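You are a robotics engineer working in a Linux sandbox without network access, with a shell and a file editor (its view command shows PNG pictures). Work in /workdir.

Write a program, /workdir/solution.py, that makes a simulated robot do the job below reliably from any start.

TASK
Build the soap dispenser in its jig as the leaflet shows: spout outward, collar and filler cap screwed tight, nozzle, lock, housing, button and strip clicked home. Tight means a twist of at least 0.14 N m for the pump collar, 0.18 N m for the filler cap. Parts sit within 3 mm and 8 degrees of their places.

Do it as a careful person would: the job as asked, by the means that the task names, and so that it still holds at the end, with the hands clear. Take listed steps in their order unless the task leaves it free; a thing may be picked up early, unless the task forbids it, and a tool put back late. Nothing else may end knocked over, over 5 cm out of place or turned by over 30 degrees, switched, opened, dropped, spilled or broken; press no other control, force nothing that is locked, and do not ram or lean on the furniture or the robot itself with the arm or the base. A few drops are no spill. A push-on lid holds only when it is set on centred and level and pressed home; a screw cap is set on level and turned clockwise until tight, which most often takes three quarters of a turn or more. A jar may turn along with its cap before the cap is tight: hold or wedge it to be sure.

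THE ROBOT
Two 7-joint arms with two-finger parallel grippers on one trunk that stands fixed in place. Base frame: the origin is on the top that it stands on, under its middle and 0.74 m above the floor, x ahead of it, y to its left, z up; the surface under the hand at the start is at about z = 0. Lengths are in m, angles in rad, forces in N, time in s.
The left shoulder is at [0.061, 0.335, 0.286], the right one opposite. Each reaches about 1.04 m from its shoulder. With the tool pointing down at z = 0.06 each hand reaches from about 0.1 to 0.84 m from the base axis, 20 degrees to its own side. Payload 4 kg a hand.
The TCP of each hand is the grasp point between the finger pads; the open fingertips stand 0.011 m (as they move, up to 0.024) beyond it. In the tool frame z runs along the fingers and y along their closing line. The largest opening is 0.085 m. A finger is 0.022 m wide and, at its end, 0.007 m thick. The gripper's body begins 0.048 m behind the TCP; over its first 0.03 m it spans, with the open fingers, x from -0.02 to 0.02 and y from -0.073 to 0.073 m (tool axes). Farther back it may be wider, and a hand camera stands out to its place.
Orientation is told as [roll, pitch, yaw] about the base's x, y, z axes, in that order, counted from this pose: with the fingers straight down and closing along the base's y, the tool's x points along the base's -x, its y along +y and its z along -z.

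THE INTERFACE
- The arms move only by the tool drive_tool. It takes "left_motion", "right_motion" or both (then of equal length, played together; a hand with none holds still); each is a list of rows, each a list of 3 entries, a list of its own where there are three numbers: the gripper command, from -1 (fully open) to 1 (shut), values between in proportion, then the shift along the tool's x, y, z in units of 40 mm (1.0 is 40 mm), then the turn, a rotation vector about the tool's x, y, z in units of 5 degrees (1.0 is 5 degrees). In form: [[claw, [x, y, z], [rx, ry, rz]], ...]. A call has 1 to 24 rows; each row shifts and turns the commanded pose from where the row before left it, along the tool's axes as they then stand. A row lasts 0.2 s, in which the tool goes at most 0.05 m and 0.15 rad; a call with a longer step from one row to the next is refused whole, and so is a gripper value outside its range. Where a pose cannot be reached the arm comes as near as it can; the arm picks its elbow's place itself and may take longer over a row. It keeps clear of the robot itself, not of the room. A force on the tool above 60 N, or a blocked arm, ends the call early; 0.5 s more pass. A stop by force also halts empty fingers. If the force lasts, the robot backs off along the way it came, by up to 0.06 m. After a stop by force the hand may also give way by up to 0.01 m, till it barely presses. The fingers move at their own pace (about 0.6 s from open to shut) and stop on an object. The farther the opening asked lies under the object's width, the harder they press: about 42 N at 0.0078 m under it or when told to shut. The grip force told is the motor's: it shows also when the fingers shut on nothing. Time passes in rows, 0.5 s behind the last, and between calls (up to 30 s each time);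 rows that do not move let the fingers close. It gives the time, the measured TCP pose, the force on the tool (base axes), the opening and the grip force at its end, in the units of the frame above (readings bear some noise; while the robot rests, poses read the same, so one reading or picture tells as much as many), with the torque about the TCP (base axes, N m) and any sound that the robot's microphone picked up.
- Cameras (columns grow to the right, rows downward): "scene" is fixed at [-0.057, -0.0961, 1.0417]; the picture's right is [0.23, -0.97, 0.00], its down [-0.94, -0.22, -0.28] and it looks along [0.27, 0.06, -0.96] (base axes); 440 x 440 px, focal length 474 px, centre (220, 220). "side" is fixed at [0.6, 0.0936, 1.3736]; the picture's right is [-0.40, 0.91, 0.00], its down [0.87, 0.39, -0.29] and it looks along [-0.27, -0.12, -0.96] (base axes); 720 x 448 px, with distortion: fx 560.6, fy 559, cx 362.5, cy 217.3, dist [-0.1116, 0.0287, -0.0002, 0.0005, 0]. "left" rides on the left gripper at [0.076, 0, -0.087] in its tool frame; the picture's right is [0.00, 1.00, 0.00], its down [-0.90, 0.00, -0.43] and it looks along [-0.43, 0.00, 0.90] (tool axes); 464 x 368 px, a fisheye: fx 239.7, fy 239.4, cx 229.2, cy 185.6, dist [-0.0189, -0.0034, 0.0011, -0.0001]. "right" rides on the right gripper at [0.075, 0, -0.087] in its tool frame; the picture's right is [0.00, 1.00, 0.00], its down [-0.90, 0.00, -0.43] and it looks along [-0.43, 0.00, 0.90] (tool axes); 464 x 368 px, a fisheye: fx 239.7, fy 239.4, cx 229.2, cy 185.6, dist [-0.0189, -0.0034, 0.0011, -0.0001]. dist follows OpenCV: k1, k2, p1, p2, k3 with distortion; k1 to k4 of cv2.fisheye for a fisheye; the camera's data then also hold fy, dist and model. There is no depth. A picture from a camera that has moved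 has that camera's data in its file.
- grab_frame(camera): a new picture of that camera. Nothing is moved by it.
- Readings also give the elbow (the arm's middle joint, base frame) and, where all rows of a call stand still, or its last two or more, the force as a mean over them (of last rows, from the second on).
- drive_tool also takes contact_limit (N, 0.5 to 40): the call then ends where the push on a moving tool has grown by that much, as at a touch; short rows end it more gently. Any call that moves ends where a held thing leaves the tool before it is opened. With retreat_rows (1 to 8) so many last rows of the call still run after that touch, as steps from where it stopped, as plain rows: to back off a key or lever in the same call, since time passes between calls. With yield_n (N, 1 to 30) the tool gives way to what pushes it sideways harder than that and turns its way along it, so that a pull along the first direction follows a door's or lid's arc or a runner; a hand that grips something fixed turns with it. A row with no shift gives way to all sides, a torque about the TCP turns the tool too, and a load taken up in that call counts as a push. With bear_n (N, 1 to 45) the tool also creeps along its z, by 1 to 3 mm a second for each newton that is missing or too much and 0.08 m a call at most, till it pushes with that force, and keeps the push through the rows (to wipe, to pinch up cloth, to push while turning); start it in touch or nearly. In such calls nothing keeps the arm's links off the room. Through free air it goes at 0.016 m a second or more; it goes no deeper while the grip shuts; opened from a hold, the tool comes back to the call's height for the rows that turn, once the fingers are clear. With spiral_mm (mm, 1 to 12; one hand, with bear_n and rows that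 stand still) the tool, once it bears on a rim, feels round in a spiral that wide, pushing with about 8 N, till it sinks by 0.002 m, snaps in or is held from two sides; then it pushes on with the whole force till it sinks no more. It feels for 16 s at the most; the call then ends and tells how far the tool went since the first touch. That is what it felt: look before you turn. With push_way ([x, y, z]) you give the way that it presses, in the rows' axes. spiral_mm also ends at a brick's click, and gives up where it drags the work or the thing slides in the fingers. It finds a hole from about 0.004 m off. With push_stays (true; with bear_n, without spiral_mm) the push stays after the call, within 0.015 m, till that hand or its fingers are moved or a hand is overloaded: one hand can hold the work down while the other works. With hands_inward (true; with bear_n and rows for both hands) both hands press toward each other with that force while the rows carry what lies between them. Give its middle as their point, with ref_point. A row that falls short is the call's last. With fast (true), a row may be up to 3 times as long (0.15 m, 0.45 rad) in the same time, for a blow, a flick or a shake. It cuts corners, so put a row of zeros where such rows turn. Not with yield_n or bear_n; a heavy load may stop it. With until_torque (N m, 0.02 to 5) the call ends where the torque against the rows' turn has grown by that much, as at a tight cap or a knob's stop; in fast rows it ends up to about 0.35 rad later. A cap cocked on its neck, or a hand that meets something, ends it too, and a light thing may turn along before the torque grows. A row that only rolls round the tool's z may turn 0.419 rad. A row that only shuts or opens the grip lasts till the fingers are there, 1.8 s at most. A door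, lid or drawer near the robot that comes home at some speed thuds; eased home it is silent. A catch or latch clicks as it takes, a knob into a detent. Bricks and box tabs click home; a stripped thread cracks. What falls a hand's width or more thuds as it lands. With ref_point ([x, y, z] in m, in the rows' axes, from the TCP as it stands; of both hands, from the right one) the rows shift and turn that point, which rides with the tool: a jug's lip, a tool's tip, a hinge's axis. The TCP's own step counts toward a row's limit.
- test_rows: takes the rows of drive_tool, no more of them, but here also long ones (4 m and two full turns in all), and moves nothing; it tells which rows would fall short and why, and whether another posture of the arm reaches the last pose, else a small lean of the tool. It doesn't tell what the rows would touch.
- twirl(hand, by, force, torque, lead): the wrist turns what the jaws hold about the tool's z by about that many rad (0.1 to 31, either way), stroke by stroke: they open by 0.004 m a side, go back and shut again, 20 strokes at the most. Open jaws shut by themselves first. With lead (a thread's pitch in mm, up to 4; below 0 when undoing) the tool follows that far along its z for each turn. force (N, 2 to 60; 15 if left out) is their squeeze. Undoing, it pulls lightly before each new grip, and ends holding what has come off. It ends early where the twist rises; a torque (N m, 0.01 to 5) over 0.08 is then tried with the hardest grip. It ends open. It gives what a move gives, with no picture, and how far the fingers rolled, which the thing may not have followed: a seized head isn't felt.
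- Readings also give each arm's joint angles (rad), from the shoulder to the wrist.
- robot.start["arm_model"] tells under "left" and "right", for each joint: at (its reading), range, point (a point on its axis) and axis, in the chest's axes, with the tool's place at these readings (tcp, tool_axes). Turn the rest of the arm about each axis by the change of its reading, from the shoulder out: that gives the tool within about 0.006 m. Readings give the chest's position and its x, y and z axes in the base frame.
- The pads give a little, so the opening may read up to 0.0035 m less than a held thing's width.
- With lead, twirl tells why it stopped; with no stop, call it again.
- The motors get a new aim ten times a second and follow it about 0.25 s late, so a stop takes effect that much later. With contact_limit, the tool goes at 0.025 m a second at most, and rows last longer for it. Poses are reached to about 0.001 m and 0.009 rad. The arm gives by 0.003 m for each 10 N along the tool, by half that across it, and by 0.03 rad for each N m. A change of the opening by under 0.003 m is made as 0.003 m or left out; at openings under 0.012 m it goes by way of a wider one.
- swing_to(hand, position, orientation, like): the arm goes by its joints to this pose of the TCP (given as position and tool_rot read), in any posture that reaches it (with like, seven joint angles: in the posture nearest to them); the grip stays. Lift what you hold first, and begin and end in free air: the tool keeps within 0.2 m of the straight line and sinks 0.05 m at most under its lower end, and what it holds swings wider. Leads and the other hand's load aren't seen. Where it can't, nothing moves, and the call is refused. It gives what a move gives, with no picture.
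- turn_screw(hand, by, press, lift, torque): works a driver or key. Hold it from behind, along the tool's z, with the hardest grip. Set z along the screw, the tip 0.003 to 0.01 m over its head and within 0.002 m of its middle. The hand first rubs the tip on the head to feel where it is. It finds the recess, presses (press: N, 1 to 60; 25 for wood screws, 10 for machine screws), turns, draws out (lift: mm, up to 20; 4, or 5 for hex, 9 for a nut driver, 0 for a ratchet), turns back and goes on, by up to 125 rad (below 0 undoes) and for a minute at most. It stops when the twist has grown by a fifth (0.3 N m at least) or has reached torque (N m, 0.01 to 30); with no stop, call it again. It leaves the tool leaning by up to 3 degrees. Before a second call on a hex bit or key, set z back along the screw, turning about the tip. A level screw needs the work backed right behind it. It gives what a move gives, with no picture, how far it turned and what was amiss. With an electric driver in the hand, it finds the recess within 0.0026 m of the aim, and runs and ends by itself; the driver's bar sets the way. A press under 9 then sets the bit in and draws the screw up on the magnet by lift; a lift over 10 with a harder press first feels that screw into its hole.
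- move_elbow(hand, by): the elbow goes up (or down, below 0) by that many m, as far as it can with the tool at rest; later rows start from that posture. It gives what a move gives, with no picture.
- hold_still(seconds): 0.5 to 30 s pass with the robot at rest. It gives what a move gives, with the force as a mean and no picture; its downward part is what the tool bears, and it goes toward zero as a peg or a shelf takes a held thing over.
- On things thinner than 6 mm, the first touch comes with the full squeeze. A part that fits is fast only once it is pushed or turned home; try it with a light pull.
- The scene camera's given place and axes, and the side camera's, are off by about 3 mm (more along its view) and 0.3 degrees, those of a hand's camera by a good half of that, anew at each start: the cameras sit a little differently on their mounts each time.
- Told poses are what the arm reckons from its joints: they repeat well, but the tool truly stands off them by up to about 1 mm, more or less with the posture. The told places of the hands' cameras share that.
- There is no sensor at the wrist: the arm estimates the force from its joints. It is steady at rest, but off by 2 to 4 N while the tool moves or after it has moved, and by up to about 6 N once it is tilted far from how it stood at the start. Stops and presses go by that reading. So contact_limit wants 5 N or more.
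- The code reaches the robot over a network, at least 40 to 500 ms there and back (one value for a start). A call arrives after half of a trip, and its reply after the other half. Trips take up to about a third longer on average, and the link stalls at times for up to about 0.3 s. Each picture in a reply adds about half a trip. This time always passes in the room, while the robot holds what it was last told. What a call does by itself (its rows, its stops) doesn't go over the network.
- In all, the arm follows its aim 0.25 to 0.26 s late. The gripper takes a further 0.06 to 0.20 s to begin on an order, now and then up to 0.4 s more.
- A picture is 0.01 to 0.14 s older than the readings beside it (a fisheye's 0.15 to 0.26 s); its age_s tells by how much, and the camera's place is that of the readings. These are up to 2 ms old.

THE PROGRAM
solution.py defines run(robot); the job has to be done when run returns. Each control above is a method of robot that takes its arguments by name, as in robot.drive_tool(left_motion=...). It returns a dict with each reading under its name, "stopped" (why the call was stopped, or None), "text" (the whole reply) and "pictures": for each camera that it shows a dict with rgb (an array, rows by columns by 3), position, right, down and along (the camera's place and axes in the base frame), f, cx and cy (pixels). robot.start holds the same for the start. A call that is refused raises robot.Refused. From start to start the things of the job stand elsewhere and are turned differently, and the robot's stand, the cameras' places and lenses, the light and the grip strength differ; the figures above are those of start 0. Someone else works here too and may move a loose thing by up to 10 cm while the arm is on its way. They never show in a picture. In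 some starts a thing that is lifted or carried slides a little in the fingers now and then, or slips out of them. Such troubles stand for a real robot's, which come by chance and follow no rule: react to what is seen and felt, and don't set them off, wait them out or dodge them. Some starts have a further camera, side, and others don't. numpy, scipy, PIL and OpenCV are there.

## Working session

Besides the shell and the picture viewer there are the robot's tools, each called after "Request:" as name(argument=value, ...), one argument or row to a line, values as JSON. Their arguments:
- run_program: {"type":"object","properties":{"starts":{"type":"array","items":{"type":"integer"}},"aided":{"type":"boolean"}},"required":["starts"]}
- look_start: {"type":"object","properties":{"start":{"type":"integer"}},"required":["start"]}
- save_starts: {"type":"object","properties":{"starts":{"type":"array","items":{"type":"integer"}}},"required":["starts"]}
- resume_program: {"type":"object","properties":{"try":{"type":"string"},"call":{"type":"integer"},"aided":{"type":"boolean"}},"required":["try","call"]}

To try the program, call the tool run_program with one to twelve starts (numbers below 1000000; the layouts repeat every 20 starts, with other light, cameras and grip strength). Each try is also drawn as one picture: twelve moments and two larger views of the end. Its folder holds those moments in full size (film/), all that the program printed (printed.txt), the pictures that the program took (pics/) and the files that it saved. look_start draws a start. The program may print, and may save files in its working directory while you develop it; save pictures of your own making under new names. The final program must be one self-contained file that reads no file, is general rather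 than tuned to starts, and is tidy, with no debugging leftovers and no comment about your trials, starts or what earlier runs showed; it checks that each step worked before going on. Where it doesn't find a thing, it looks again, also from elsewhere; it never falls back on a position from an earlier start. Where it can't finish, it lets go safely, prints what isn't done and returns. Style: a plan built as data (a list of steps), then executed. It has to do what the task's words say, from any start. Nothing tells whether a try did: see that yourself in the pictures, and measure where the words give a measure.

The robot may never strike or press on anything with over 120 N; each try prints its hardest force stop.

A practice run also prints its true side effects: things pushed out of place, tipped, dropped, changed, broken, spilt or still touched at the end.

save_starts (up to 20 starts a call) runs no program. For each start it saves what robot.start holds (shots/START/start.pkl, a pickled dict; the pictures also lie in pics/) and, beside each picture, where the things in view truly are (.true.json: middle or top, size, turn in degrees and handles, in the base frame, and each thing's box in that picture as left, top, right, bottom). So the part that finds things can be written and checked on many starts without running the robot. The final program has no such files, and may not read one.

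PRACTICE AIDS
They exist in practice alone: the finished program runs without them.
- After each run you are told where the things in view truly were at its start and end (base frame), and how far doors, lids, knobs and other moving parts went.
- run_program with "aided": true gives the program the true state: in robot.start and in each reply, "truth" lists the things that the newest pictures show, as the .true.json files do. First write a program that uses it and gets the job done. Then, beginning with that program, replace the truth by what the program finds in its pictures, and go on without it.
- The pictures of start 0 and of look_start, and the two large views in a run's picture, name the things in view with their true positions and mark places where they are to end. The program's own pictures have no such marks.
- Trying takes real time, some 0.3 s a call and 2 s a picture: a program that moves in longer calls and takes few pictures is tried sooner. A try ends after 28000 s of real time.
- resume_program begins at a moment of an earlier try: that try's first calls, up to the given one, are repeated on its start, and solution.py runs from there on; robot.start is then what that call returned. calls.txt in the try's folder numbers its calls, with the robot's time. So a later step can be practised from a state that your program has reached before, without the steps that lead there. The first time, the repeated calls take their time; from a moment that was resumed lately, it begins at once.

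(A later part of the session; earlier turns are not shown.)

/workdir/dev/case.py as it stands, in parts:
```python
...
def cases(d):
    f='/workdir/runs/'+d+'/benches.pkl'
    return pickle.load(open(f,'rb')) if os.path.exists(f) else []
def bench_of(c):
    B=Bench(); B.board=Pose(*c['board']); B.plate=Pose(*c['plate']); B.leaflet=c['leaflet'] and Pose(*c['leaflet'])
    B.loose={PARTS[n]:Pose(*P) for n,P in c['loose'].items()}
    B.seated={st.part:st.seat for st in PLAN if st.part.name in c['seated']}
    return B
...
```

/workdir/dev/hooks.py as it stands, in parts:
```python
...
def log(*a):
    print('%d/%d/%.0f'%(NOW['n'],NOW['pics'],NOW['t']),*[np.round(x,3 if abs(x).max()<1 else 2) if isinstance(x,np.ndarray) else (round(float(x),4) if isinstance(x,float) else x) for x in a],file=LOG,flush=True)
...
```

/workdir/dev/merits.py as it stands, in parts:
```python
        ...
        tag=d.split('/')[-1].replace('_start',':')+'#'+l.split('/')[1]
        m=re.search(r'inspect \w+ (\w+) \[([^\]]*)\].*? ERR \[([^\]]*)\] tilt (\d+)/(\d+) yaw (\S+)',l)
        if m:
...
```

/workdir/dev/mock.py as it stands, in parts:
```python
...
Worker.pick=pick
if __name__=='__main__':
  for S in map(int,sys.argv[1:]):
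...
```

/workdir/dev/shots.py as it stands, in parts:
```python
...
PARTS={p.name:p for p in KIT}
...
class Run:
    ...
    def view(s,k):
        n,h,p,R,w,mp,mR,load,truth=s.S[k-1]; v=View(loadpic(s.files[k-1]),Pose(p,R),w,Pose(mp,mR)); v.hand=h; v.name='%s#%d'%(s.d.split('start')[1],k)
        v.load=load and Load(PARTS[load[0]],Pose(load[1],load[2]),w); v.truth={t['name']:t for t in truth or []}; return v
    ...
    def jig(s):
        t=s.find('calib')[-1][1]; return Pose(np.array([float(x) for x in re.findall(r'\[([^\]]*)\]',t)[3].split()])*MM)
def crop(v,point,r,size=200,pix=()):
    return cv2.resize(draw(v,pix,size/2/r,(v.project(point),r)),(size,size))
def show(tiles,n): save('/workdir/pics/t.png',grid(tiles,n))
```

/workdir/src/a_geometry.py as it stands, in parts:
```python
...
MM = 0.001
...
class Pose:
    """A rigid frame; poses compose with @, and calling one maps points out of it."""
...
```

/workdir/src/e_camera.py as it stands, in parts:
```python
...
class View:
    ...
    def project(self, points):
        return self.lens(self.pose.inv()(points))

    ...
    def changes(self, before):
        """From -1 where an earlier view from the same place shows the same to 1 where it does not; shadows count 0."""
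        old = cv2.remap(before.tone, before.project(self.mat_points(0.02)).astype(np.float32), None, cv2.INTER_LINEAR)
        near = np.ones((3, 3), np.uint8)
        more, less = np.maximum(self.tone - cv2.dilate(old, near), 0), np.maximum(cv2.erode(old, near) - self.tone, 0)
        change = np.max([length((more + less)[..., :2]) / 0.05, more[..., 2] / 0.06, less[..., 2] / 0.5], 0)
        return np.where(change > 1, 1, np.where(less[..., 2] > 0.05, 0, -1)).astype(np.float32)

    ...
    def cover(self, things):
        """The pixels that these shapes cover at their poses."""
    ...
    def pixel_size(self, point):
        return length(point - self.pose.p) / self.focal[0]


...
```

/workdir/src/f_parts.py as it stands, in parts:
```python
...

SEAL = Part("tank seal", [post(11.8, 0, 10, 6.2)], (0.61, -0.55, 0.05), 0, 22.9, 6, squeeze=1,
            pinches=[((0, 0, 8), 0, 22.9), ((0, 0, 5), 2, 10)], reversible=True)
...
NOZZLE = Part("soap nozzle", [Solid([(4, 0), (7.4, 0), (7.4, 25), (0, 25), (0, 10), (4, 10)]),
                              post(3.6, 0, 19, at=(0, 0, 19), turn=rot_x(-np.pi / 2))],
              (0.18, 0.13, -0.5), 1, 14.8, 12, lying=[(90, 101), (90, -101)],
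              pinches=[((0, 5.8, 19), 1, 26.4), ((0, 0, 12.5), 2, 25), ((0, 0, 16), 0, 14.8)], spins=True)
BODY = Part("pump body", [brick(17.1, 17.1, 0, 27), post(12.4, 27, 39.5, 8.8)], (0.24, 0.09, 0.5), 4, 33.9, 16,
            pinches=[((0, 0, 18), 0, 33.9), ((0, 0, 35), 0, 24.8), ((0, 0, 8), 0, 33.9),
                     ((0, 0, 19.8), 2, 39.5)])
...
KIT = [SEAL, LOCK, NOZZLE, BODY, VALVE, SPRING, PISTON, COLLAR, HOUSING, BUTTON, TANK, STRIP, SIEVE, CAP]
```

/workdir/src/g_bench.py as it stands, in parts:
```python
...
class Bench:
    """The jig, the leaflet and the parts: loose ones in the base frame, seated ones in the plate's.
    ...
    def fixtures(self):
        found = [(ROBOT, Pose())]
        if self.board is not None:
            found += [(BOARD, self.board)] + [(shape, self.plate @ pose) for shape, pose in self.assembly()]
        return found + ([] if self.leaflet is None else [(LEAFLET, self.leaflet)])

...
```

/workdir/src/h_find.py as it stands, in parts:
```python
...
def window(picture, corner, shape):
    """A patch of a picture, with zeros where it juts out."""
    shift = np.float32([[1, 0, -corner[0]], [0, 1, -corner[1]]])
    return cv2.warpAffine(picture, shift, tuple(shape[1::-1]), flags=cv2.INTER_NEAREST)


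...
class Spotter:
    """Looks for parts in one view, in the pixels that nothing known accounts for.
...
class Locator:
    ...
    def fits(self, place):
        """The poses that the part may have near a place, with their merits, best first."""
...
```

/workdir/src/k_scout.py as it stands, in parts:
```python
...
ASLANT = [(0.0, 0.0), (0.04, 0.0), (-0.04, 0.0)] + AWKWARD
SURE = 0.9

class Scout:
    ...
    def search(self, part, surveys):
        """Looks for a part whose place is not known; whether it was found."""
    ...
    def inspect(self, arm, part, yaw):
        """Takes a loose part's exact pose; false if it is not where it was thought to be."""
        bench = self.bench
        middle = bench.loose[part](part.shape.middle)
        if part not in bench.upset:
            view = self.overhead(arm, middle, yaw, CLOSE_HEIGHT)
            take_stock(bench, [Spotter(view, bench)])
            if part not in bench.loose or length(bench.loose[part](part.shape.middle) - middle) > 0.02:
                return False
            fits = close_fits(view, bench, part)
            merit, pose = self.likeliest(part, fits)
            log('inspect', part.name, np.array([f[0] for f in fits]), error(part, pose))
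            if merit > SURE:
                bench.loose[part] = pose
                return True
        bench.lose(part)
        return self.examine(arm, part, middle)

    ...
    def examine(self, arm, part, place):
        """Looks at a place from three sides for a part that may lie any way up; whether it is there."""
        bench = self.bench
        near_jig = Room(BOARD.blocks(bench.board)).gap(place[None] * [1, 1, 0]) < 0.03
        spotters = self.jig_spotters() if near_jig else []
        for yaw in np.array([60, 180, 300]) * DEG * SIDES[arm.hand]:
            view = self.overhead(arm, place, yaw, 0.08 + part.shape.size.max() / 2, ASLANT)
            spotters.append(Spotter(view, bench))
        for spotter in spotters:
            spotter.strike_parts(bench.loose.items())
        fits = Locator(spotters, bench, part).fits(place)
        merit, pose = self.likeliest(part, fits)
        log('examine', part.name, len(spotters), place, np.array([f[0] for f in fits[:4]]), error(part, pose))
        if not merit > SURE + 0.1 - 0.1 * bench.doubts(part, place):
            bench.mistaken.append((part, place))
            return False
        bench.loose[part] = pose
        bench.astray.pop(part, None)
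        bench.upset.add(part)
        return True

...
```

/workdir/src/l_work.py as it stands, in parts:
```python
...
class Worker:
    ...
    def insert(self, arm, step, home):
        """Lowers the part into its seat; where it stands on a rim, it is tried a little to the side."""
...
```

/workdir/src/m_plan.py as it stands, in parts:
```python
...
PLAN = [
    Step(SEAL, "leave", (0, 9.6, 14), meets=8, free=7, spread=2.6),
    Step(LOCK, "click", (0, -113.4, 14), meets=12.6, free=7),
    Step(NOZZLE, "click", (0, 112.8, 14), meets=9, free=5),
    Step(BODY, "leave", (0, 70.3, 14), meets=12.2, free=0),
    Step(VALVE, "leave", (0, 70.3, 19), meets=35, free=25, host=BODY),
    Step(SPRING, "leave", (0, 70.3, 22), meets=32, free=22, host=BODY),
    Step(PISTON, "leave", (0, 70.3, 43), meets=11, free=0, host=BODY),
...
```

```bash
cd /workdir; export OMP_NUM_THREADS=1 OPENBLAS_NUM_THREADS=1; grep -h -A1 "pick tank seal" runs/02[4567]_*/log.txt | grep -v "^--" | grep -c pick; for f in runs/02[34567]_*/log.txt; do grep -v travel $f | grep -A1 -E "pick tank seal (left|right)  " | grep width | awk '{printf "%s/%s ", $3*1000, $5}'; done; echo; for f in runs/02[34567]_*/log.txt; do grep -v travel $f | grep -A1 -E "pick pump spring (left|right)  " | grep width | awk '{printf "%s/%s ", $3*1000, $5}'; done; echo; grep -v travel runs/027_start122/log.txt | awk -F/ '$1>=875 && $1<1075' | cut -c1-215 | grep -vE "^[0-9/]+ +(1[0-9]|9|[0-9]):.*[0-9]\) $" | head -42
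```

```text
44
22.1/1.7 22.7/0.6 22.4/1.5 22/1.8 22.6/1.9 21.7/3.6 22.3/1.8 22.4/2.1 22.8/1.6 22.3/1.5 22.9/0.9 21.9/1.5 22/1.4 21.9/1.7 22.4/1.9 22.4/1.1 22.3/2.0 22.3/1.8 22.3/1.6 22.8/0.9 22.4/1.8 22.4/1.1 22.4/1.8 22.4/1.7 22.4/0.6 21.5/2.8 21.3/3.2 22.9/1.8 22/1.8 21.3/4.0 22/1.5 21.2/3.6 21.2/3.2 21.1/3.7 22.7/1.5 22.7/0.8 21.6/3.6 22/1.2 22.4/1.4 21.6/3.5 22.4/1.7 22.1/1.5 22.7/2.3 22.1/1.6 22.1/2.0 22.4/2.1 22.4/1.6 
16/18.6 16.3/17.0 16.3/16.2 16.3/19.4 16.1/19.5 15.8/17.7 15.6/20.2 16.5/18.1 16.3/17.3 16/20.0 16/17.5 16/16.1 16/19.7 16/19.6 15.7/19.9 16.3/16.9 16.4/16.8 16.3/20.6 16/16.0 15.7/19.9 16.4/18.6 16/16.8 16.4/17.3 16.4/18.1 16.3/18.4 16.4/19.1 16.4/17.4 16/20.0 16.4/18.0 16.4/18.2 16.4/16.9 16.5/16.4 16.4/17.7 
880/112/1786    in place pump spring 0.7978 89 ERR [ -0.5  -5.6 -26.5] tilt 43/0 yaw -0
885/113/1806 inspect blue piston [1.35] ERR [ 0.1  0.4 -1. ] tilt 0/0 yaw -0
885/113/1806 pick blue piston left  [ 0.237 -0.165  0.05 ] 90.0 0.0 0.0241 0.0081
890/113/1813    width 0.0081 0.0081 32.8 [-0.292 -0.019  0.814]
892/114/1814    held [-0.736 -0.334  0.936] sup 0.5913 ERR [ 0.1  1.1 -1.1] tilt 1/0 yaw -0
899/115/1821    beside 0.5966 [-0.593  0.022  0.139] ERR [ 0.   1.4 -0.7] tilt 0/0 yaw -0
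899/115/1821    plate [-0.39 -0.98  1.36] -0.0842 sup 0.4751 1109
899/115/1821    host [ 0.34  0.1   0.   -0.    0.    1.25] sup 0.375 174
905/116/1826    plate [ 0.56  1.15 -0.05] -0.0149 sup 0.5179 1050
905/116/1826    host [ 0.03 -1.12 -0.    0.   -0.   -0.35] sup 0.3032 126
905/116/1826    again [ 0.169 -0.065  0.   ] pose [-0.624  0.565  0.994] ERR [-0.1  2.1 -1. ] tilt 0/0 yaw -0
958/116/1893 TROUBLE blue piston it does not go into its seat
971/116/1908       14:12.5[-1.4,0.1](2,-1,0) 12:9.9[-1.1,0.0](2,-1,1) 10:7.6[-1.2,0.0](1,-1,1) 8:5.7[-1.2,0.0](1,-1,2) 6:3.4[-1.2,0.1](1,-1,2) 4:1.3[-1.3,0.0](0,-0,2) 2:0.2[-1.4,0.1](0,0,2) 0:-0.0[-1.0,-0.2](-0,1,6)
980/117/1930 search filler sieve 1 missing ['filler sieve']
989/120/1956 examine filler sieve 3 [ 0.173 -0.209  0.015] [1.1  0.82 0.78 0.77] ERR [ 1.6 -1.3 -0.5] tilt 0/0 yaw 0
993/121/1969 inspect blue piston [1.24] ERR [ 0.8 -1.2 -1. ] tilt 0/0 yaw -0
993/121/1969 pick blue piston right  [0.469 0.069 0.05 ] -90.0 0.0 0.0241 0.0081
998/121/1976    width 0.0081 0.0081 32.7 [ 0.051 -0.121  0.214]
1000/122/1977    held [-0.178  0.263  0.244] sup 0.5757 ERR [ 0.1 -1.6 -1. ] tilt 1/0 yaw -0
1005/122/1982 INJECT blue piston [0.46  0.028 0.13 ] (array([150.,  11.,   7.]), 99)
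1005/122/1982 TROUBLE blue piston INJECTED
1012/123/1998 search blue piston 1 missing ['blue piston']
1027/126/2032 examine blue piston 3 [ 0.511 -0.005  0.015] [1.21 0.81 0.65 0.45] ERR [ 0.2 -1.9 -0.1] tilt 99/99 yaw -0
1042/129/2071 examine blue piston 3 [ 0.516 -0.01   0.007] [1.23 0.75 0.64 0.44] ERR [ 0.1 -1.7 -0.1] tilt 99/99 yaw -0
1042/129/2071 pick blue piston right moving [ 0.507 -0.001  0.028] -42.2984 0.0001 0.0328 0.0168
1048/129/2095    width 0.0168 0.0168 18.0 [-0.3  -0.11  1.21]
1061/129/2113       14:14.0[-0.1,-0.2](1,-2,1) 12:12.0[-0.4,0.2](1,-1,1) 10:10.1[-0.3,-0.2](2,-1,1) 8:7.4[-0.2,-0.0](2,-1,1) 6:5.3[0.2,-0.0](2,-1,1) 4:4.0[0.2,0.2](1,-0,1) 2:2.1[0.4,0.2](2,-0,0) -0:0.7[0.0,0.3](0,-1
```

```bash
cd /workdir; export OMP_NUM_THREADS=1 OPENBLAS_NUM_THREADS=1; python3 - <<'E'
exec(open('/workdir/dev/case.py').read())
r=Run('027_start122'); T=[]
for k,n,rad in ((76,'soap nozzle',60),(77,'soap nozzle',60),(114,'blue piston',60),(115,'blue piston',60),(116,'blue piston',60),(112,'pump spring',60)):
    v=r.view(k); c=v.truth.get(n,{}).get('centre'); print(k,v.truth.get(n))
    T.append(crop(v,np.array(c),rad,230) if c else np.zeros((230,230,3),np.uint8))
show(T,6)
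E
```

```text
76 {'name': 'soap nozzle', 'centre': [0.211, 0.173, 0.006], 'size': [0.026, 0.015, 0.025], 'yaw': 52.0, 'tilt': 90, 'foot_top_z': [-0.004, 0.017]}
77 {'name': 'soap nozzle', 'centre': [0.21, 0.173, 0.006], 'size': [0.026, 0.015, 0.025], 'yaw': 50.0, 'tilt': 90, 'foot_top_z': [-0.004, 0.017]}
114 {'name': 'blue piston', 'centre': [0.237, -0.165, 0.02], 'size': [0.017, 0.017, 0.039], 'yaw': -79.0, 'tilt': 1, 'foot_top_z': [0.0, 0.039]}
115 {'name': 'blue piston', 'centre': [0.279, 0.086, 0.064], 'size': [0.017, 0.017, 0.039], 'yaw': -79.0, 'tilt': 0, 'foot_top_z': [0.044, 0.084]}
116 {'name': 'blue piston', 'centre': [0.366, 0.045, 0.081], 'size': [0.017, 0.017, 0.039], 'yaw': -79.0, 'tilt': 0, 'foot_top_z': [0.061, 0.1]}
112 {'name': 'pump spring', 'centre': [0.367, 0.053, 0.059], 'size': [0.017, 0.016, 0.021], 'yaw': -24.0, 'tilt': 43, 'foot_top_z': [0.043, 0.074]}
```

View /workdir/pics/t.png

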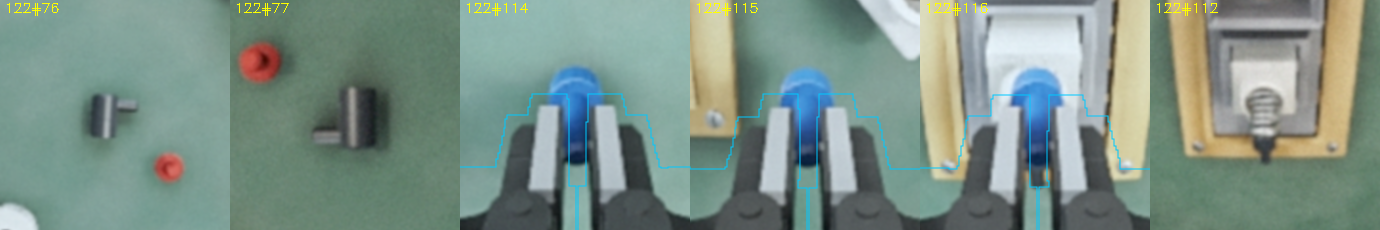

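```bash
cd /workdir; export OMP_NUM_THREADS=1 OPENBLAS_NUM_THREADS=1; grep -v travel runs/027_start122/log.txt | awk -F/ '$1>=830 && $1<882' | cut -c1-330; sed -n '/^class View/,/^class Tracing/p' src/e_camera.py | sed -n 1,75p; python3 - <<'E'
exec(open('/workdir/dev/case.py').read())
r=Run('027_start122'); T=[]
c=cases('027_start122')[0]; B=bench_of(c); print(B.loose[NOZZLE](NOZZLE.shape.middle),B.loose[NOZZLE].tilt)
for k in (7,8,76,77):
    v=r.view(k); ce=np.array([0.211,0.173,0.006]); T.append(crop(v,ce,40,230)); sp=Spotter(v,B); u=v.project(ce).astype(int)
    m=window(sp.marks,u-40,(80,80)); T.append(cv2.resize(np.uint8((m+1)*127),(230,230),interpolation=0)[...,None].repeat(3,2))
show(T,4)
E
```

```text
835/106/1711    in place check valve 0.0 0 ERR [ 0.4 -2.8 -0.3] tilt 0/0 yaw -0
840/107/1730 inspect pump spring [1.33] ERR [-0.6 -0.2 -0.5] tilt 0/0 yaw 0
840/107/1730 pick pump spring left  [0.366 0.208 0.039] 90.0 0.0 0.0319 0.0159
845/107/1738    width 0.0164 0.0159 18.1 [0.231 0.307 0.321]
847/108/1739    held [-0.589  0.076  0.403] sup 0.6738 ERR [-0.5  0.7 -0.6] tilt 1/0 yaw -0
853/109/1744    beside 0.6358 [0.642 0.012 0.108] ERR [-0.1  1.5 -0.5] tilt 1/0 yaw -0
853/109/1744    plate [-0.13 -1.46  1.74] 0.0092 sup 0.4042 1058
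853/109/1744    host [ 0.03 -0.06  0.   -0.   -0.    1.76] sup 0.3048 189
859/110/1750    plate [-0.726  0.656  0.132] -0.0076 sup 0.539 1072
859/110/1750    host [ 0.07  0.76  0.   -0.    0.   -2.5 ] sup 0.3676 121
859/110/1750    again [-0.67  1.47  0.  ] pose [0.582 0.315 0.053] ERR [-0.2  1.  -0.4] tilt 1/0 yaw -0
867/110/1760       35:34.9[0.2,0.1](0,-1,2) 32:31.9[0.1,0.2](1,-1,3) 29:31.6[0.4,-0.1](-0,0,9) 26:30.2[0.5,0.2](-0,1,12) 23:27.4[0.5,0.5](-1,2,12) 20:23.9[0.6,0.9](-1,2,12) 19:23.1[0.7,0.9](-2,2,12) 
880/112/1786    in place pump spring 0.7978 89 ERR [ -0.5  -5.6 -26.5] tilt 43/0 yaw -0
class View:
    """A picture of a hand's camera. Its mount is the correction of the camera's told place."""

    def __init__(self, picture, tool, opening, mount):
        self.image = picture["rgb"].astype(np.float32)
        self.told = Pose(picture["position"], np.stack([picture[k] for k in ("right", "down", "along")], 1))
        self.focal = np.array([picture["f"], picture["fy"]])
        self.centre = np.array([picture["cx"], picture["cy"]])
        self.bend = np.r_[np.array(picture["dist"])[::-1], 1.0]
        self.size = np.array(self.image.shape[1::-1])
        self.tool, self.opening = tool, opening
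        self.set_mount(mount)

    def set_mount(self, mount):
        self.pose = self.told @ mount
        hand = self.cover([(finger_shape(self.opening), self.tool)])
        lit = np.zeros_like(hand)
        cv2.circle(lit, tuple(self.centre.astype(int).tolist()), int(0.99 * self.focal[0]), 1, -1)
        self.open = cv2.erode(lit & ~hand, np.ones((5, 5), np.uint8), borderValue=0) > 0

    @cached_property
    def tone(self):
        """Red and blue against green, and brightness, in logarithms and as compared with the green mat."""
        red, green, blue = np.moveaxis(np.log(cv2.GaussianBlur(self.image, (0, 0), 0.7) + 12), 2, 0)
        tone = np.dstack([red - green, blue - green, (red + green + blue) / 3])
        mat = self.open & (tone[..., 0] < -0.1) & (tone[..., 1] < -0.03)
        return tone - np.median(tone[mat if mat.any() else self.open], 0)

    @cached_property
    def marks(self):
        """From -1 where the mat shows to 1 where something else does; shadows do not count."""
        hue = self.tone[..., :2] / GREY
        mat = (length(hue) < 0.6)[..., None] * self.open[..., None] * np.float32([1, 1])
        local = cv2.blur(hue * mat, (41, 41)) / (cv2.blur(mat, (41, 41)) + 0.02)
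        change = length(hue - local)
        full = np.maximum(length(1 - local), 0.8 * cv2.dilate(change, np.ones((5, 5), np.uint8)))
        marks = np.clip(4 * change / full - 1.9, -1, 1).astype(np.float32)
        return cv2.morphologyEx(marks, cv2.MORPH_CLOSE, np.ones((3, 3), np.uint8))

    def lens(self, points):
        """Pixels of points that are given in the camera's frame."""
        aside = np.hypot(points[..., 0], points[..., 1]) + 1e-12
        angle = np.arctan2(aside, points[..., 2]).clip(0, 1.7)
        scale = angle * np.polyval(self.bend, angle ** 2) / aside
        return self.centre + self.focal * points[..., :2] * scale[..., None]

    def project(self, points):
        return self.lens(self.pose.inv()(points))

    def ground(self, pixels, height=0.0):
        """Where the rays through pixels meet a level plane."""
        flat = (np.asarray(pixels, float) - self.centre) / self.focal
        angle = bent = length(flat)
        for _ in range(4):
            angle = bent / np.polyval(self.bend, angle ** 2)
        rays = np.concatenate([unit(flat) * np.sin(angle)[..., None], np.cos(angle)[..., None]], -1) @ self.pose.R.T
        return self.pose.p + rays * ((height - self.pose.p[2]) / np.minimum(rays[..., 2:], -0.02))

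    def mat_points(self, height=0.0):
        return self.ground(np.stack(np.meshgrid(*map(np.arange, self.size)), -1), height)

    def changes(self, before):
        """From -1 where an earlier view from the same place shows the same to 1 where it does not; shadows count 0."""
        old = cv2.remap(before.tone, before.project(self.mat_points(0.02)).astype(np.float32), None, cv2.INTER_LINEAR)
        near = np.ones((3, 3), np.uint8)
        more, less = np.maximum(self.tone - cv2.dilate(old, near), 0), np.maximum(cv2.erode(old, near) - self.tone, 0)
        change = np.max([length((more + less)[..., :2]) / 0.05, more[..., 2] / 0.06, less[..., 2] / 0.5], 0)
        return np.where(change > 1, 1, np.where(less[..., 2] > 0.05, 0, -1)).astype(np.float32)

    def lookup(self, picture, pixels):
        column, row = np.moveaxis(np.clip(np.round(pixels), 0, self.size - 1).astype(int), -1, 0)
        return picture[row, column]

    def sees(self, points):
        return self.lookup(self.open, self.project(points))
[0.21 0.17 0.01] 1.5707963267948966
```

View /workdir/pics/t.png

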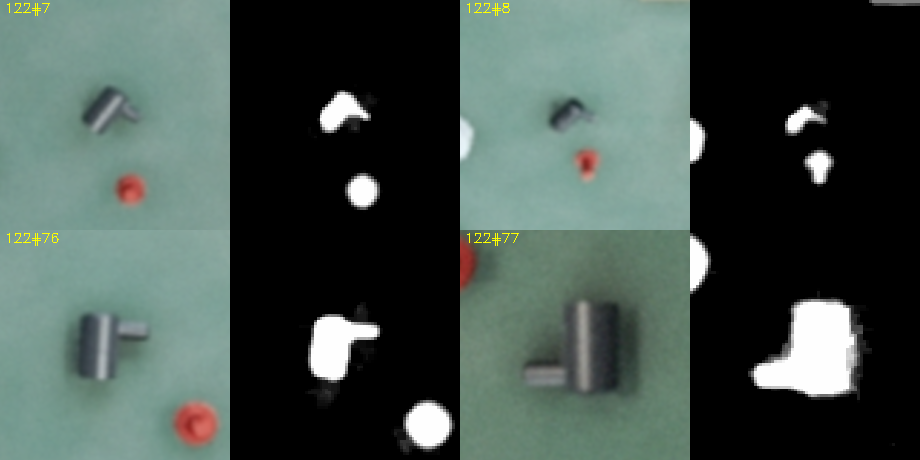

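```bash
cd /workdir; export OMP_NUM_THREADS=1 OPENBLAS_NUM_THREADS=1; python3 - <<'E'
import glob,re,numpy as np
from collections import defaultdict
G=defaultdict(list);Bd=[]
for f in sorted(glob.glob('runs/02[34567]_*/log.txt')):
    for l in open(f):
        m=re.search(r'inspect (\w+ \w+) \[([^\]]*)\] ERR \[([^\]]*)\] tilt (\d+)/(\d+) yaw (-?\d+)',l)
        if not m: continue
        M=np.array(m[2].split(),float); e=np.array(m[3].split(),float); bad=np.hypot(*e[:2])>4 or abs(int(m[4])-int(m[5]))>20 or (abs(int(m[6]))>20 and m[1] in('soap nozzle','lock barrel','soap tank'))
        mg=M[0]-M[1] if len(M)>1 else 9
        if bad: Bd.append((f[5:-8],l.split()[0],m[1],M[:3].tolist(),e.tolist(),m[4],m[5],m[6]))
        else: G[m[1]].append((M[0],mg))
for k,v in G.items():
    v=np.array(v); print(k,len(v),'merit',np.percentile(v[:,0],[0,5,20,50]).round(2),'margin',np.percentile(v[:,1],[0,5,10,20,50]).round(2))
for b in Bd: print(*b)
E
cat > /tmp/q1.py <<'E'
exec(open('/workdir/dev/case.py').read())
def one(d):
    r=Run(d); out=[]; B=Bench()
    l=[x for _,x in r.lines if x.startswith('calib')][-1]; m=re.findall(r'\[([^\]]*)\]',l); B.board=B.plate=Pose(np.array(m[3].split(),float)*MM)
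    k0=[k for k,x in r.lines if x.startswith('calib')][-1]; rec=[r.view(k0+1),r.view(k0+2)]
    L=[(k,x) for k,x in r.lines if x.startswith('in place')]
    for n,(k,x) in enumerate(L):
        part=PARTS[' '.join(x.split()[2:4])]; st=next(s for s in PLAN if s.part is part); views=[r.view(k-1),r.view(k)]; home=B.plate@st.seat; A=[]
        for v,b in zip(views,rec):
            zone=v.cover(B.fixtures()[1:])>0; own=v.cover([(part.shape,home)])
            own=cv2.dilate(own,np.ones((7,7),np.uint8))>0
            ch=np.uint8((v.changes(b)>0)&zone&~own&v.open); ch=cv2.morphologyEx(ch,cv2.MORPH_OPEN,np.ones((3,3),np.uint8))
            A.append(ch.sum()*(v.pixel_size(home.p)/MM)**2)
        e=re.search(r'ERR \[([^\]]*)\]',x); e=e and np.abs(np.array(e[1].split(),float)).max()
        out.append((part.name,d,k,min(A),max(A),e or 0))
        if n+1==len(L) or L[n+1][1].split()[2:4]!=x.split()[2:4]: B.seated[part]=st.seat; rec=views
    return out
if __name__=='__main__':
    from multiprocessing import Pool
    with Pool(2) as p: R=sum(p.map(one,[os.path.basename(d) for d in sorted(glob.glob('/workdir/runs/'+sys.argv[1]))]),[])
    for part in KIT:
        g=np.array([x[3:5] for x in R if x[0]==part.name and x[5]<5]); print(part.name,len(g),'min',np.percentile(g[:,0],[50,90,100]).round(),'max',np.percentile(g[:,1],[50,90,100]).round())
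    for x in R:
        if x[5]>=5: print(x)
E
time python3 /tmp/q1.py '02[67]*'
```

```text
tank seal 44 merit [1.11 1.13 1.2  1.25] margin [9. 9. 9. 9. 9.]
lock barrel 72 merit [0.53 0.73 1.06 1.25] margin [0.   0.03 0.04 0.07 0.18]
soap nozzle 76 merit [0.98 1.1  1.25 1.37] margin [0.03 0.19 0.22 0.26 0.34]
pump body 41 merit [0.92 1.19 1.24 1.31] margin [9. 9. 9. 9. 9.]
check valve 33 merit [1.09 1.21 1.27 1.42] margin [9. 9. 9. 9. 9.]
pump spring 30 merit [1.21 1.25 1.29 1.36] margin [9. 9. 9. 9. 9.]
blue piston 29 merit [0.95 1.05 1.23 1.3 ] margin [9. 9. 9. 9. 9.]
pump collar 77 merit [1.07 1.14 1.29 1.4 ] margin [9. 9. 9. 9. 9.]
pump housing 27 merit [0.97 1.05 1.14 1.21] margin [9. 9. 9. 9. 9.]
push button 43 merit [1.1  1.13 1.17 1.26] margin [9. 9. 9. 9. 9.]
soap tank 30 merit [0.96 1.05 1.17 1.23] margin [0.08 0.14 0.16 0.17 0.19]
front strip 30 merit [1.42 1.44 1.54 1.63] margin [9. 9. 9. 9. 9.]
filler sieve 24 merit [1.12 1.14 1.17 1.21] margin [9. 9. 9. 9. 9.]
filler cap 27 merit [1.23 1.28 1.32 1.39] margin [9. 9. 9. 9. 9.]
023_start14 135/25/320 lock barrel [0.588, 0.547, 0.502] [-3.2, -5.9, -0.0] 0 0 0
023_start6 344/56/820 soap nozzle [0.886, 0.563, 0.541] [59.5, 36.2, -154.5] 54 0 113
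023_start6 501/75/1187 pump body [0.628] [-275.7, 132.7, -0.3] 0 0 14
023_start6 516/76/1210 pump body [0.67] [-276.2, 134.3, -0.3] 0 0 19
023_start6 530/77/1230 pump body [0.644] [-276.5, 132.8, -0.2] 0 0 15
023_start6 544/78/1249 pump body [0.655] [-278.4, 135.1, -0.3] 0 0 -16
023_start6 558/79/1269 pump body [0.624] [-280.6, 135.4, -0.2] 0 0 -2
026_start1 924/122/1732 front strip [1.28] [-3.6, 1.9, -0.5] 0 0 -0
027_start122 119/25/232 lock barrel [0.984, 0.937, 0.763] [84.0, -236.9, 0.1] 86 86 -0
027_start122 509/76/1119 soap nozzle [1.07, 1.0, 0.88] [5.1, 9.1, 6.5] 90 0 88
027_start122 525/77/1159 soap nozzle [0.917, 0.785, 0.765] [5.5, 4.4, 0.2] 90 90 157
027_start134 913/132/1857 soap tank [0.879, 0.828] [7.4, -0.2, -0.3] 0 0 -0
027_start139 188/37/430 lock barrel [1.02, 0.98, 0.83] [3.0, -3.3, 0.1] 86 86 -0
tank seal 24 min [173. 264. 507.] max [267. 445. 544.]
lock barrel 24 min [ 18. 124. 219.] max [101. 275. 293.]
soap nozzle 17 min [ 60. 269. 333.] max [189. 557. 668.]
pump body 17 min [  0.  21. 170.] max [ 35.  82. 174.]
check valve 16 min [ 0. 37. 53.] max [ 61. 208. 248.]
pump spring 15 min [ 13. 100. 186.] max [ 87. 201. 343.]
blue piston 14 min [  3.  56. 121.] max [ 72. 193. 274.]
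pump collar 14 min [ 54. 132. 198.] max [139. 229. 302.]
pump housing 14 min [266. 413. 427.] max [462. 657. 677.]
push button 14 min [  2.  26. 151.] max [ 47. 141. 172.]
soap tank 14 min [ 39. 795. 982.] max [ 298.  992. 1117.]
front strip 14 min [ 0. 14. 30.] max [ 31.  75. 204.]
filler sieve 14 min [  3.  28. 196.] max [102. 268. 443.]
filler cap 14 min [226. 630. 754.] max [ 791. 1575. 1863.]
('tank seal', '026_start15', 29, np.float64(563.187734014933), np.float64(798.3344056839894), np.float64(106.8))
('pump spring', '027_start122', 112, np.float64(100.29977400832817), np.float64(111.32320920789809), np.float64(26.5))
real	0m38.219s
user	0m31.591s
sys	0m2.479s
```

```bash
cd /workdir; export OMP_NUM_THREADS=1 OPENBLAS_NUM_THREADS=1; python3 - <<'E'
import sys; sys.path.insert(0,'/workdir/dev'); from ed import *
sub('f_parts','0, 22.9, 6, squeeze=1,','0, 22.4, 6, squeeze=1,')
sub('m_plan','spread=2.6','spread=3.1')
sub('m_plan','meets=32, free=22, host=BODY)','meets=32, free=22, host=BODY, feel=6)')
sub('k_scout','SURE = 0.9','SURE, CLEAR_LEAD = 1.0, 0.15')
sub('k_scout','''            if merit > SURE:
                bench.loose''','''            if merit > SURE and (part.mirrors or all(rival < merit - CLEAR_LEAD for rival, _ in fits[1:])):
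                bench.loose''')
sub('k_scout','if not merit > SURE + 0.1 - 0.1 *','if not merit > SURE - 0.1 *')
E
grep -n "grips(" src/*.py; cat /tmp/mall.txt; cat /tmp/m1.txt /tmp/m2.txt | cut -c1-200; cat src/c_drive.py
```

```text
src/c_drive.py:51:    def grips(self, width):
src/l_work.py:125:        if arm.grips(width) and grip.landing is None:
src/l_work.py:129:        if not arm.grips(width) or support < 0.15:
src/l_work.py:130:            if arm.holds and not arm.grips(width) and part.mirrors:
== 0 The dispenser is built.
   t 903 calls 551 cpu 55 barrel:r L20/58 g15; nozzle:l L35/55 g58; strip:r L35/35 g46
== 1 The dispenser is built.
   t 876 calls 545 cpu 57 barrel:r L45/41 g35; nozzle:l L20/20 g13; nozzle:l L45/45 g37
== 2 == 10 The dispenser is built.
   t 886 calls 546 cpu 50 barrel:r L20/58 g38; nozzle:l L20/20 g103; nozzle:r L35/55 g56
== 11 The dispenser is built.
   t 960 calls 598 cpu 51 barrel:l L20/58 g13; nozzle:l L35/35 g43; nozzle:r L20/58 g18; tank:r L35/35 g53; cap:r L20/20 g16
== 12 


# ---------------------------------------------------------------- driving

STILL = [0.0, 0.0, 0.0]


class Slipped(Trouble):
    """The part has left the fingers."""


class OutOfReach(Trouble):
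    """The arm could not follow its rows, or found no way for a swing."""


class Arm:
    """One arm: keeps its commanded pose and turns poses into rows."""

    def __init__(self, rig, hand):
        self.rig, self.hand = rig, hand
        self.claw = -1.0
        self.aim = self.pose
        self.mount = Pose()
        self.load = None
        self.clicked = False

    def reading(self, name):
        return self.rig.readings[f"{self.hand}_{name}"]

    @property
    def pose(self):
        turn = Rotation.from_euler("xyz", self.reading("tool_rot")).as_matrix()
        return Pose(self.reading("position"), turn @ DOWN_FRAME)

    @property
    def joints(self):
        return np.array(self.reading("joint angles"))

    @property
    def width(self):
        return self.reading("width")

    @property
    def force(self):
        return np.array(self.reading("wrist_force"))

    @property
    def holds(self):
        return self.reading("gripper_force") > 0.5 and self.width > 0.003

    def grips(self, width):
        return self.holds and abs(self.width - width) < 0.0028

    def rows(self, path, step, turn_step=TURN_STEP):
        rows = []
        for start, goal in zip([self.aim] + path, path):
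            turn = turn_vector(start.R.T @ goal.R)
            n = max(1, int(np.ceil(max(length(goal.p - start.p) / step, length(turn) / turn_step))))
            shift = (goal.p - start.p) / n
            rows += [[self.claw, ((start.R @ rot_about(turn * i / n)).T @ shift / 0.04).tolist(),
                      (turn / n / (5 * DEG)).tolist()] for i in range(n)]
        return rows

    def drive(self, rows, goal, **options):
        for done in range(0, len(rows), 24):
            reply = self.rig.call("drive_tool", **{f"{self.hand}_motion": rows[done:done + 24]}, **options)
            self.clicked |= "snap" in reply["text"]
            self.check(reply)
            if "out of reach" in reply["text"]:
                self.aim = self.pose
                raise OutOfReach(f"the {self.hand} arm fell short")
        self.aim = goal

    def check(self, reply):
        if reply["stopped"]:
            self.aim = self.pose
            if "left the tool" in reply["stopped"]:
                raise Slipped("it slipped in the fingers")
            raise Trouble(f"the {self.hand} arm was stopped: {reply['stopped']}")

    def go(self, *path, step=0.04, **options):
        """Goes straight from pose to pose, by so much a row."""
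        rows = [row for row in self.rows(list(path), step, 1.06 * TURN_STEP) if np.abs(row[1:]).max() > 1e-6]
        self.drive(rows, path[-1], **options)

    def in_reach(self, path):
        waypoints = path[::-1 - len(path) // 20][::-1]
        reply = self.rig.call("test_rows", **{f"{self.hand}_motion": self.rows(waypoints, 9.0, 9.0)})
        return "every row is in reach" in reply["text"]

    def swing(self, goal, joints):
        angles = Rotation.from_matrix(goal.R @ DOWN_FRAME).as_euler("xyz")
        self.check(self.rig.call("swing_to", hand=self.hand, position=goal.p.tolist(),
                                 orientation=angles.tolist(), like=joints.tolist()))
        self.aim = goal

    def jaws(self, opening):
        self.claw = float(np.clip(1 - 2 * opening / FULL_OPENING, -1, 1))
        self.drive([[self.claw, STILL, STILL]], self.aim)

    def rest(self):
        self.rig.call("hold_still", seconds=0.5)

    def look(self):
        self.rest()
        picture = self.rig.call("grab_frame", camera=self.hand)["pictures"][self.hand]
        return View(picture, self.pose, self.width, self.mount)


class Rig:
    """The robot with its newest readings."""

    def __init__(self, robot):
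        self.robot = robot
        self.readings = dict(robot.start)
        self.arms = {hand: Arm(self, hand) for hand in SIDES}

    def call(self, control, **arguments):
        try:
            reply = getattr(self.robot, control)(**arguments)
        except self.robot.Refused as refusal:
            raise OutOfReach(f"{control} was refused: {refusal}") from None
        self.readings.update(reply)
        return reply
```

```bash
cd /workdir; cat src/a_geometry.py; sed -n 1,53p src/b_arm.py; sed -n '/^class Locator/,$p' src/h_find.py; sed -n '1,/^class View/p' src/e_camera.py; awk 'length>120 && !/^ *log\(/ && !/trace.append/ {print FILENAME": "FNR": "length}' src/*.py; python3 -m pyflakes --version
```

```text
"""Builds the soap dispenser in its jig, in the order of the leaflet."""
from dataclasses import dataclass, field
from functools import cached_property, lru_cache
from itertools import islice, product

import cv2
import numpy as np
from scipy.optimize import linear_sum_assignment
from scipy.spatial import ConvexHull
from scipy.spatial.transform import Rotation

MM = 0.001
DEG = np.pi / 180
UP = np.array([0.0, 0.0, 1.0])
DOWN_FRAME = np.diag([-1.0, 1.0, -1.0])


class Trouble(Exception):
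    """A step did not work out."""


def first(option):
    return option[0]


# ---------------------------------------------------------------- geometry

def rot_x(a):
    c, s = np.cos(a), np.sin(a)
    return np.array([[1.0, 0, 0], [0, c, -s], [0, s, c]])


def rot_y(a):
    c, s = np.cos(a), np.sin(a)
    return np.array([[c, 0, s], [0, 1.0, 0], [-s, 0, c]])


def rot_z(a):
    c, s = np.cos(a), np.sin(a)
    return np.array([[c, -s, 0], [s, c, 0], [0, 0, 1.0]])


def rot_about(vector):
    return cv2.Rodrigues(np.asarray(vector, float))[0]


def turn_vector(matrix):
    return Rotation.from_matrix(matrix).as_rotvec()


def wrap(angle, period=2 * np.pi):
    return (angle + period / 2) % period - period / 2


def length(v):
    return np.linalg.norm(v, axis=-1)


def unit(v):
    return v / (length(v)[..., None] + 1e-12)


class Pose:
    """A rigid frame; poses compose with @, and calling one maps points out of it."""

    def __init__(self, p=(0, 0, 0), R=None):
        self.p = np.array(p, float)
        self.R = np.eye(3) if R is None else np.array(R, float)

    def __matmul__(self, other):
        return Pose(self(other.p), self.R @ other.R)

    def __call__(self, points):
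        return np.asarray(points, float) @ self.R.T + self.p

    def inv(self):
        return Pose(-self.p @ self.R, self.R.T)

    def moved(self, shift):
        return Pose(self.p + shift, self.R)

    def raised(self, height):
        return self.moved(UP * height)

    def changed(self, values):
        """Shifted along its own axes by the first three values, and turned about them by the last three."""
        return self @ Pose(values[:3], rot_about(values[3:]))

    def at_least(self, height):
        return self.raised(max(0.0, height - self.p[2]))

    def towards(self, other, share):
        turn = rot_about(turn_vector(self.R.T @ other.R) * share)
        return Pose(self.p + (other.p - self.p) * share, self.R @ turn)

    def steps_to(self, other, count):
        return [self.towards(other, share) for share in np.linspace(0, 1, count + 1)[1:]]

    def angle_to(self, other):
        return np.arccos(np.clip((np.sum(self.R * other.R) - 1) / 2, -1, 1))

    @property
    def yaw(self):
        return np.arctan2(-self.R[0, 1], self.R[1, 1])

    @property
    def tilt(self):
        return np.arccos(np.clip(self.R[2, 2], -1, 1))


def play(x=0, y=0, z=0, roll=0, pitch=0, yaw=0):
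    """Values for Pose.changed, from mm and degrees."""
    return np.array([x * MM, y * MM, z * MM, roll * DEG, pitch * DEG, yaw * DEG])


def pointing_down(yaw, lean=0.0):
    """Tool axes for fingers that point down, leant about their closing line."""
    return rot_z(yaw) @ rot_y(lean) @ DOWN_FRAME
# ---------------------------------------------------------------- the arms and the room

SIDES = {"left": 1.0, "right": -1.0}
SHOULDER = np.array([0.06, 0.33, 0.2857])
UPPER_ARM, FOREARM, HAND = 0.4209, 0.3145, 0.3095
JOINT_LOW = np.array([-2.85, -2.0, -1.0, 0.29, -1.5, -0.5, -2.85])
JOINT_HIGH = np.array([2.85, 2.0, 1.0, 2.49, 1.5, 1.94, 2.85])
WRIST_BEND = 0.3
FULL_OPENING = 0.085
TURN_STEP = 0.14


def other_hand(hand):
    return "left" if hand == "right" else "right"


def forward(hand, q):
    """The tool's pose and the places of shoulder, elbow and wrist. The arms are mirror images."""
    mirror = np.diag([1, SIDES[hand], 1])
    upper = rot_z(-q[0]) @ rot_y(q[1])
    fore = upper @ rot_z(q[2]) @ rot_y(q[3])
    elbow = SHOULDER + upper[:, 2] * UPPER_ARM
    wrist = elbow + fore[:, 2] * FOREARM
    tool = fore @ rot_z(q[4]) @ rot_y(q[5]) @ rot_z(q[6] + np.pi)
    return (Pose(mirror @ (wrist + tool[:, 2] * HAND), mirror @ tool @ mirror),
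            np.array([SHOULDER, elbow, wrist]) @ mirror)


def inverse(hand, pose):
    """Joint angles for a pose, with the elbow straight over the line from shoulder to wrist."""
    mirror = np.diag([1, SIDES[hand], 1])
    tool = mirror @ pose.R @ mirror
    reach = mirror @ pose.p - tool[:, 2] * HAND - SHOULDER
    q1 = -np.arctan2(reach[1], reach[0])
    q4 = np.arccos(np.clip((reach @ reach - UPPER_ARM ** 2 - FOREARM ** 2) / (2 * UPPER_ARM * FOREARM), -1, 1))
    q2 = np.arctan2(length(reach[:2]), reach[2]) - np.arctan2(FOREARM * np.sin(q4), UPPER_ARM + FOREARM * np.cos(q4))
    wrist = (rot_z(-q1) @ rot_y(q2 + q4)).T @ tool
    q5 = wrap(np.arctan2(wrist[1, 2], wrist[0, 2]), np.pi)
    q6 = np.arctan2(wrist[:2, 2] @ [np.cos(q5), np.sin(q5)], wrist[2, 2])
    roll = (rot_z(q5) @ rot_y(q6)).T @ wrist
    return np.array([q1, q2, 0.0, q4, q5, q6, wrap(np.arctan2(roll[1, 0], roll[0, 0]) - np.pi)])


def tip_depth(opening):
    """How far the fingertips stand beyond the TCP."""
    return 0.011 + 0.05715 * (np.sqrt(1 - (opening / 0.1143 - 0.103) ** 2) - 0.767)


def lattice(x, y, z, gap):
    axes = [np.linspace(a, b, max(2, int(np.ceil((b - a) / gap)) + 1)) for a, b in (x, y, z)]
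    return np.stack(np.meshgrid(*axes), -1).reshape(-1, 3)


class Locator:
    """Finds a part's pose in views from several sides, by its outline and then by its edges.

    A part lies on the mat on a stable side, or it is propped by something else; it neither floats nor sinks in.
    """

    def __init__(self, spotters, bench, part):
        self.spotters, self.part, self.others = spotters, part, bench.things(but=part)
        self.props, self.room = Room(bench.blocks(but=part)), Room(bench.blocks(but=part) + [MAT])
        self.skin, self.centred = part.shape.edges(UP + MM, 0.006)[0], Pose(-part.shape.middle)

    def misfit(self, pose, room):
        return max(0.0, abs(room.gap(pose(self.skin))) - 0.0015)

    def outline_merit(self, pose):
        return (np.mean([spotter.filling(self.part, pose) for spotter in self.spotters])
                - 0.3 * self.misfit(pose, self.room) * np.median(self.part.shape.size))

    def lowered(self, middle):
        for _ in range(5):
            middle = middle.raised(-self.room.gap((middle @ self.centred)(self.skin)))
        return middle

    def by_edges(self, frame, lie, spreads):
        for _ in range(2):
            frame, fit = settle([spotter.view for spotter in self.spotters], frame, [(self.part.shape, lie)],
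                                play(), spreads, self.others)
        return fit, frame @ lie

    def flat(self, spot):
        """For each stable side, the fits with the ends either way round."""
        for rest in self.part.sides:
            def merit(frame):
                return self.outline_merit(frame @ rest)

            yaws = headings(self.part, np.sin(rest.tilt) < 0.1)
            _, best = max((climb(merit, Pose(spot * [1, 1, 0], rot_z(yaw)), play(4, 4)) for yaw in yaws), key=first)
            for turn in (0, 180) if yaws[-1] > np.pi else (0,):
                _, frame = climb(merit, best.changed(play(yaw=turn)), play(3, 3, yaw=10))
                yield 0.0, *self.by_edges(frame, rest, play(3, 3, yaw=8))

    def propped(self, spot):
        """Fits at any tilt, with the doubt that they raise."""
        def merit(middle):
            return self.outline_merit(middle @ self.centred)

        part, turning, found = self.part, float(self.part.ways > 0), []
        above, spins = spot + UP * part.shape.size.max() / 2, np.arange(0, 360 / (part.ways or 360), 45) * DEG
        trials = [max((self.lowered(Pose(above, rot_z(yaw) @ rot_x(tilt * DEG) @ rot_z(spin)))
                       for yaw in headings(part, tilt % 180 == 0)), key=merit)
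                  for tilt in range(0, 181, 30) for spin in (spins if tilt % 180 else [0.0])]
        for _, middle in sorted((climb(merit, trial, play(4, 4, 4, 12, 12, 12 * turning))
                                 for trial in sorted(trials, key=merit)[-14:]), key=first, reverse=True)[:8]:
            for flip in (play(), play(roll=180), play(pitch=180), play(yaw=180))[:4 if turning else 2]:
                pose = middle.changed(flip) @ self.centred
                if self.misfit(pose, self.props) < 0.004 and all(
                        pose.angle_to(other) > 8 * DEG or length(pose.p - other.p) > 0.003 for other in found):
                    fit, pose = self.by_edges(middle.changed(flip), self.centred, play(3, 3, 3, 8, 8, 8 * turning))
                    found.append(pose)
                    yield 0.08 + 40 * max(0.0, self.misfit(pose, self.props) - self.misfit(pose, self.room)), fit, pose

    def fits(self, place):
        """The poses that the part may have near a place, with their merits, best first."""
        size, spots = self.part.shape.size, place * [1, 1, 0] + lattice((-0.03, 0.03), (-0.03, 0.03), (0.006, 0.1), 0.004)
        votes = sum(s.view.lookup(cv2.blur(s.marks, (int(np.median(size) / s.view.pixel_size(place)),) * 2),
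                                  s.view.project(spots)) for s in self.spotters)
        spot = spots[np.argmax(votes - 10 * length(spots - place))]
        found = list(self.flat(spot))
        if self.props.gap(np.array([spot, spot * [1, 1, 0]])) < 0.7 * size.max() + 0.005:
            found += self.propped(spot)
        count = np.mean([fit.count for _, fit, _ in found]) + 1
        return sorted(((0.25 + (fit.support - 0.25) * fit.count / count - 40 * self.misfit(pose, self.room) - doubt
                        + np.nan_to_num(verdict(self.spotters, self.part, pose)), self.part.tidied(pose))
                       for doubt, fit, pose in found), key=first, reverse=True)


# ---------------------------------------------------------------- cameras and edge fitting

GREY = np.float32([0.22, 0.12])
EDGE_CONTRAST = 10.0


class View:
src/f_parts.py: 12: 121
src/f_parts.py: 107: 121
src/h_find.py: 265: 124
src/h_find.py: 363: 122
src/j_grip.py: 74: 126
src/j_grip.py: 185: 121
src/k_scout.py: 82: 121
src/k_scout.py: 115: 125
src/k_scout.py: 192: 122
python3.13: No module named pyflakes
```

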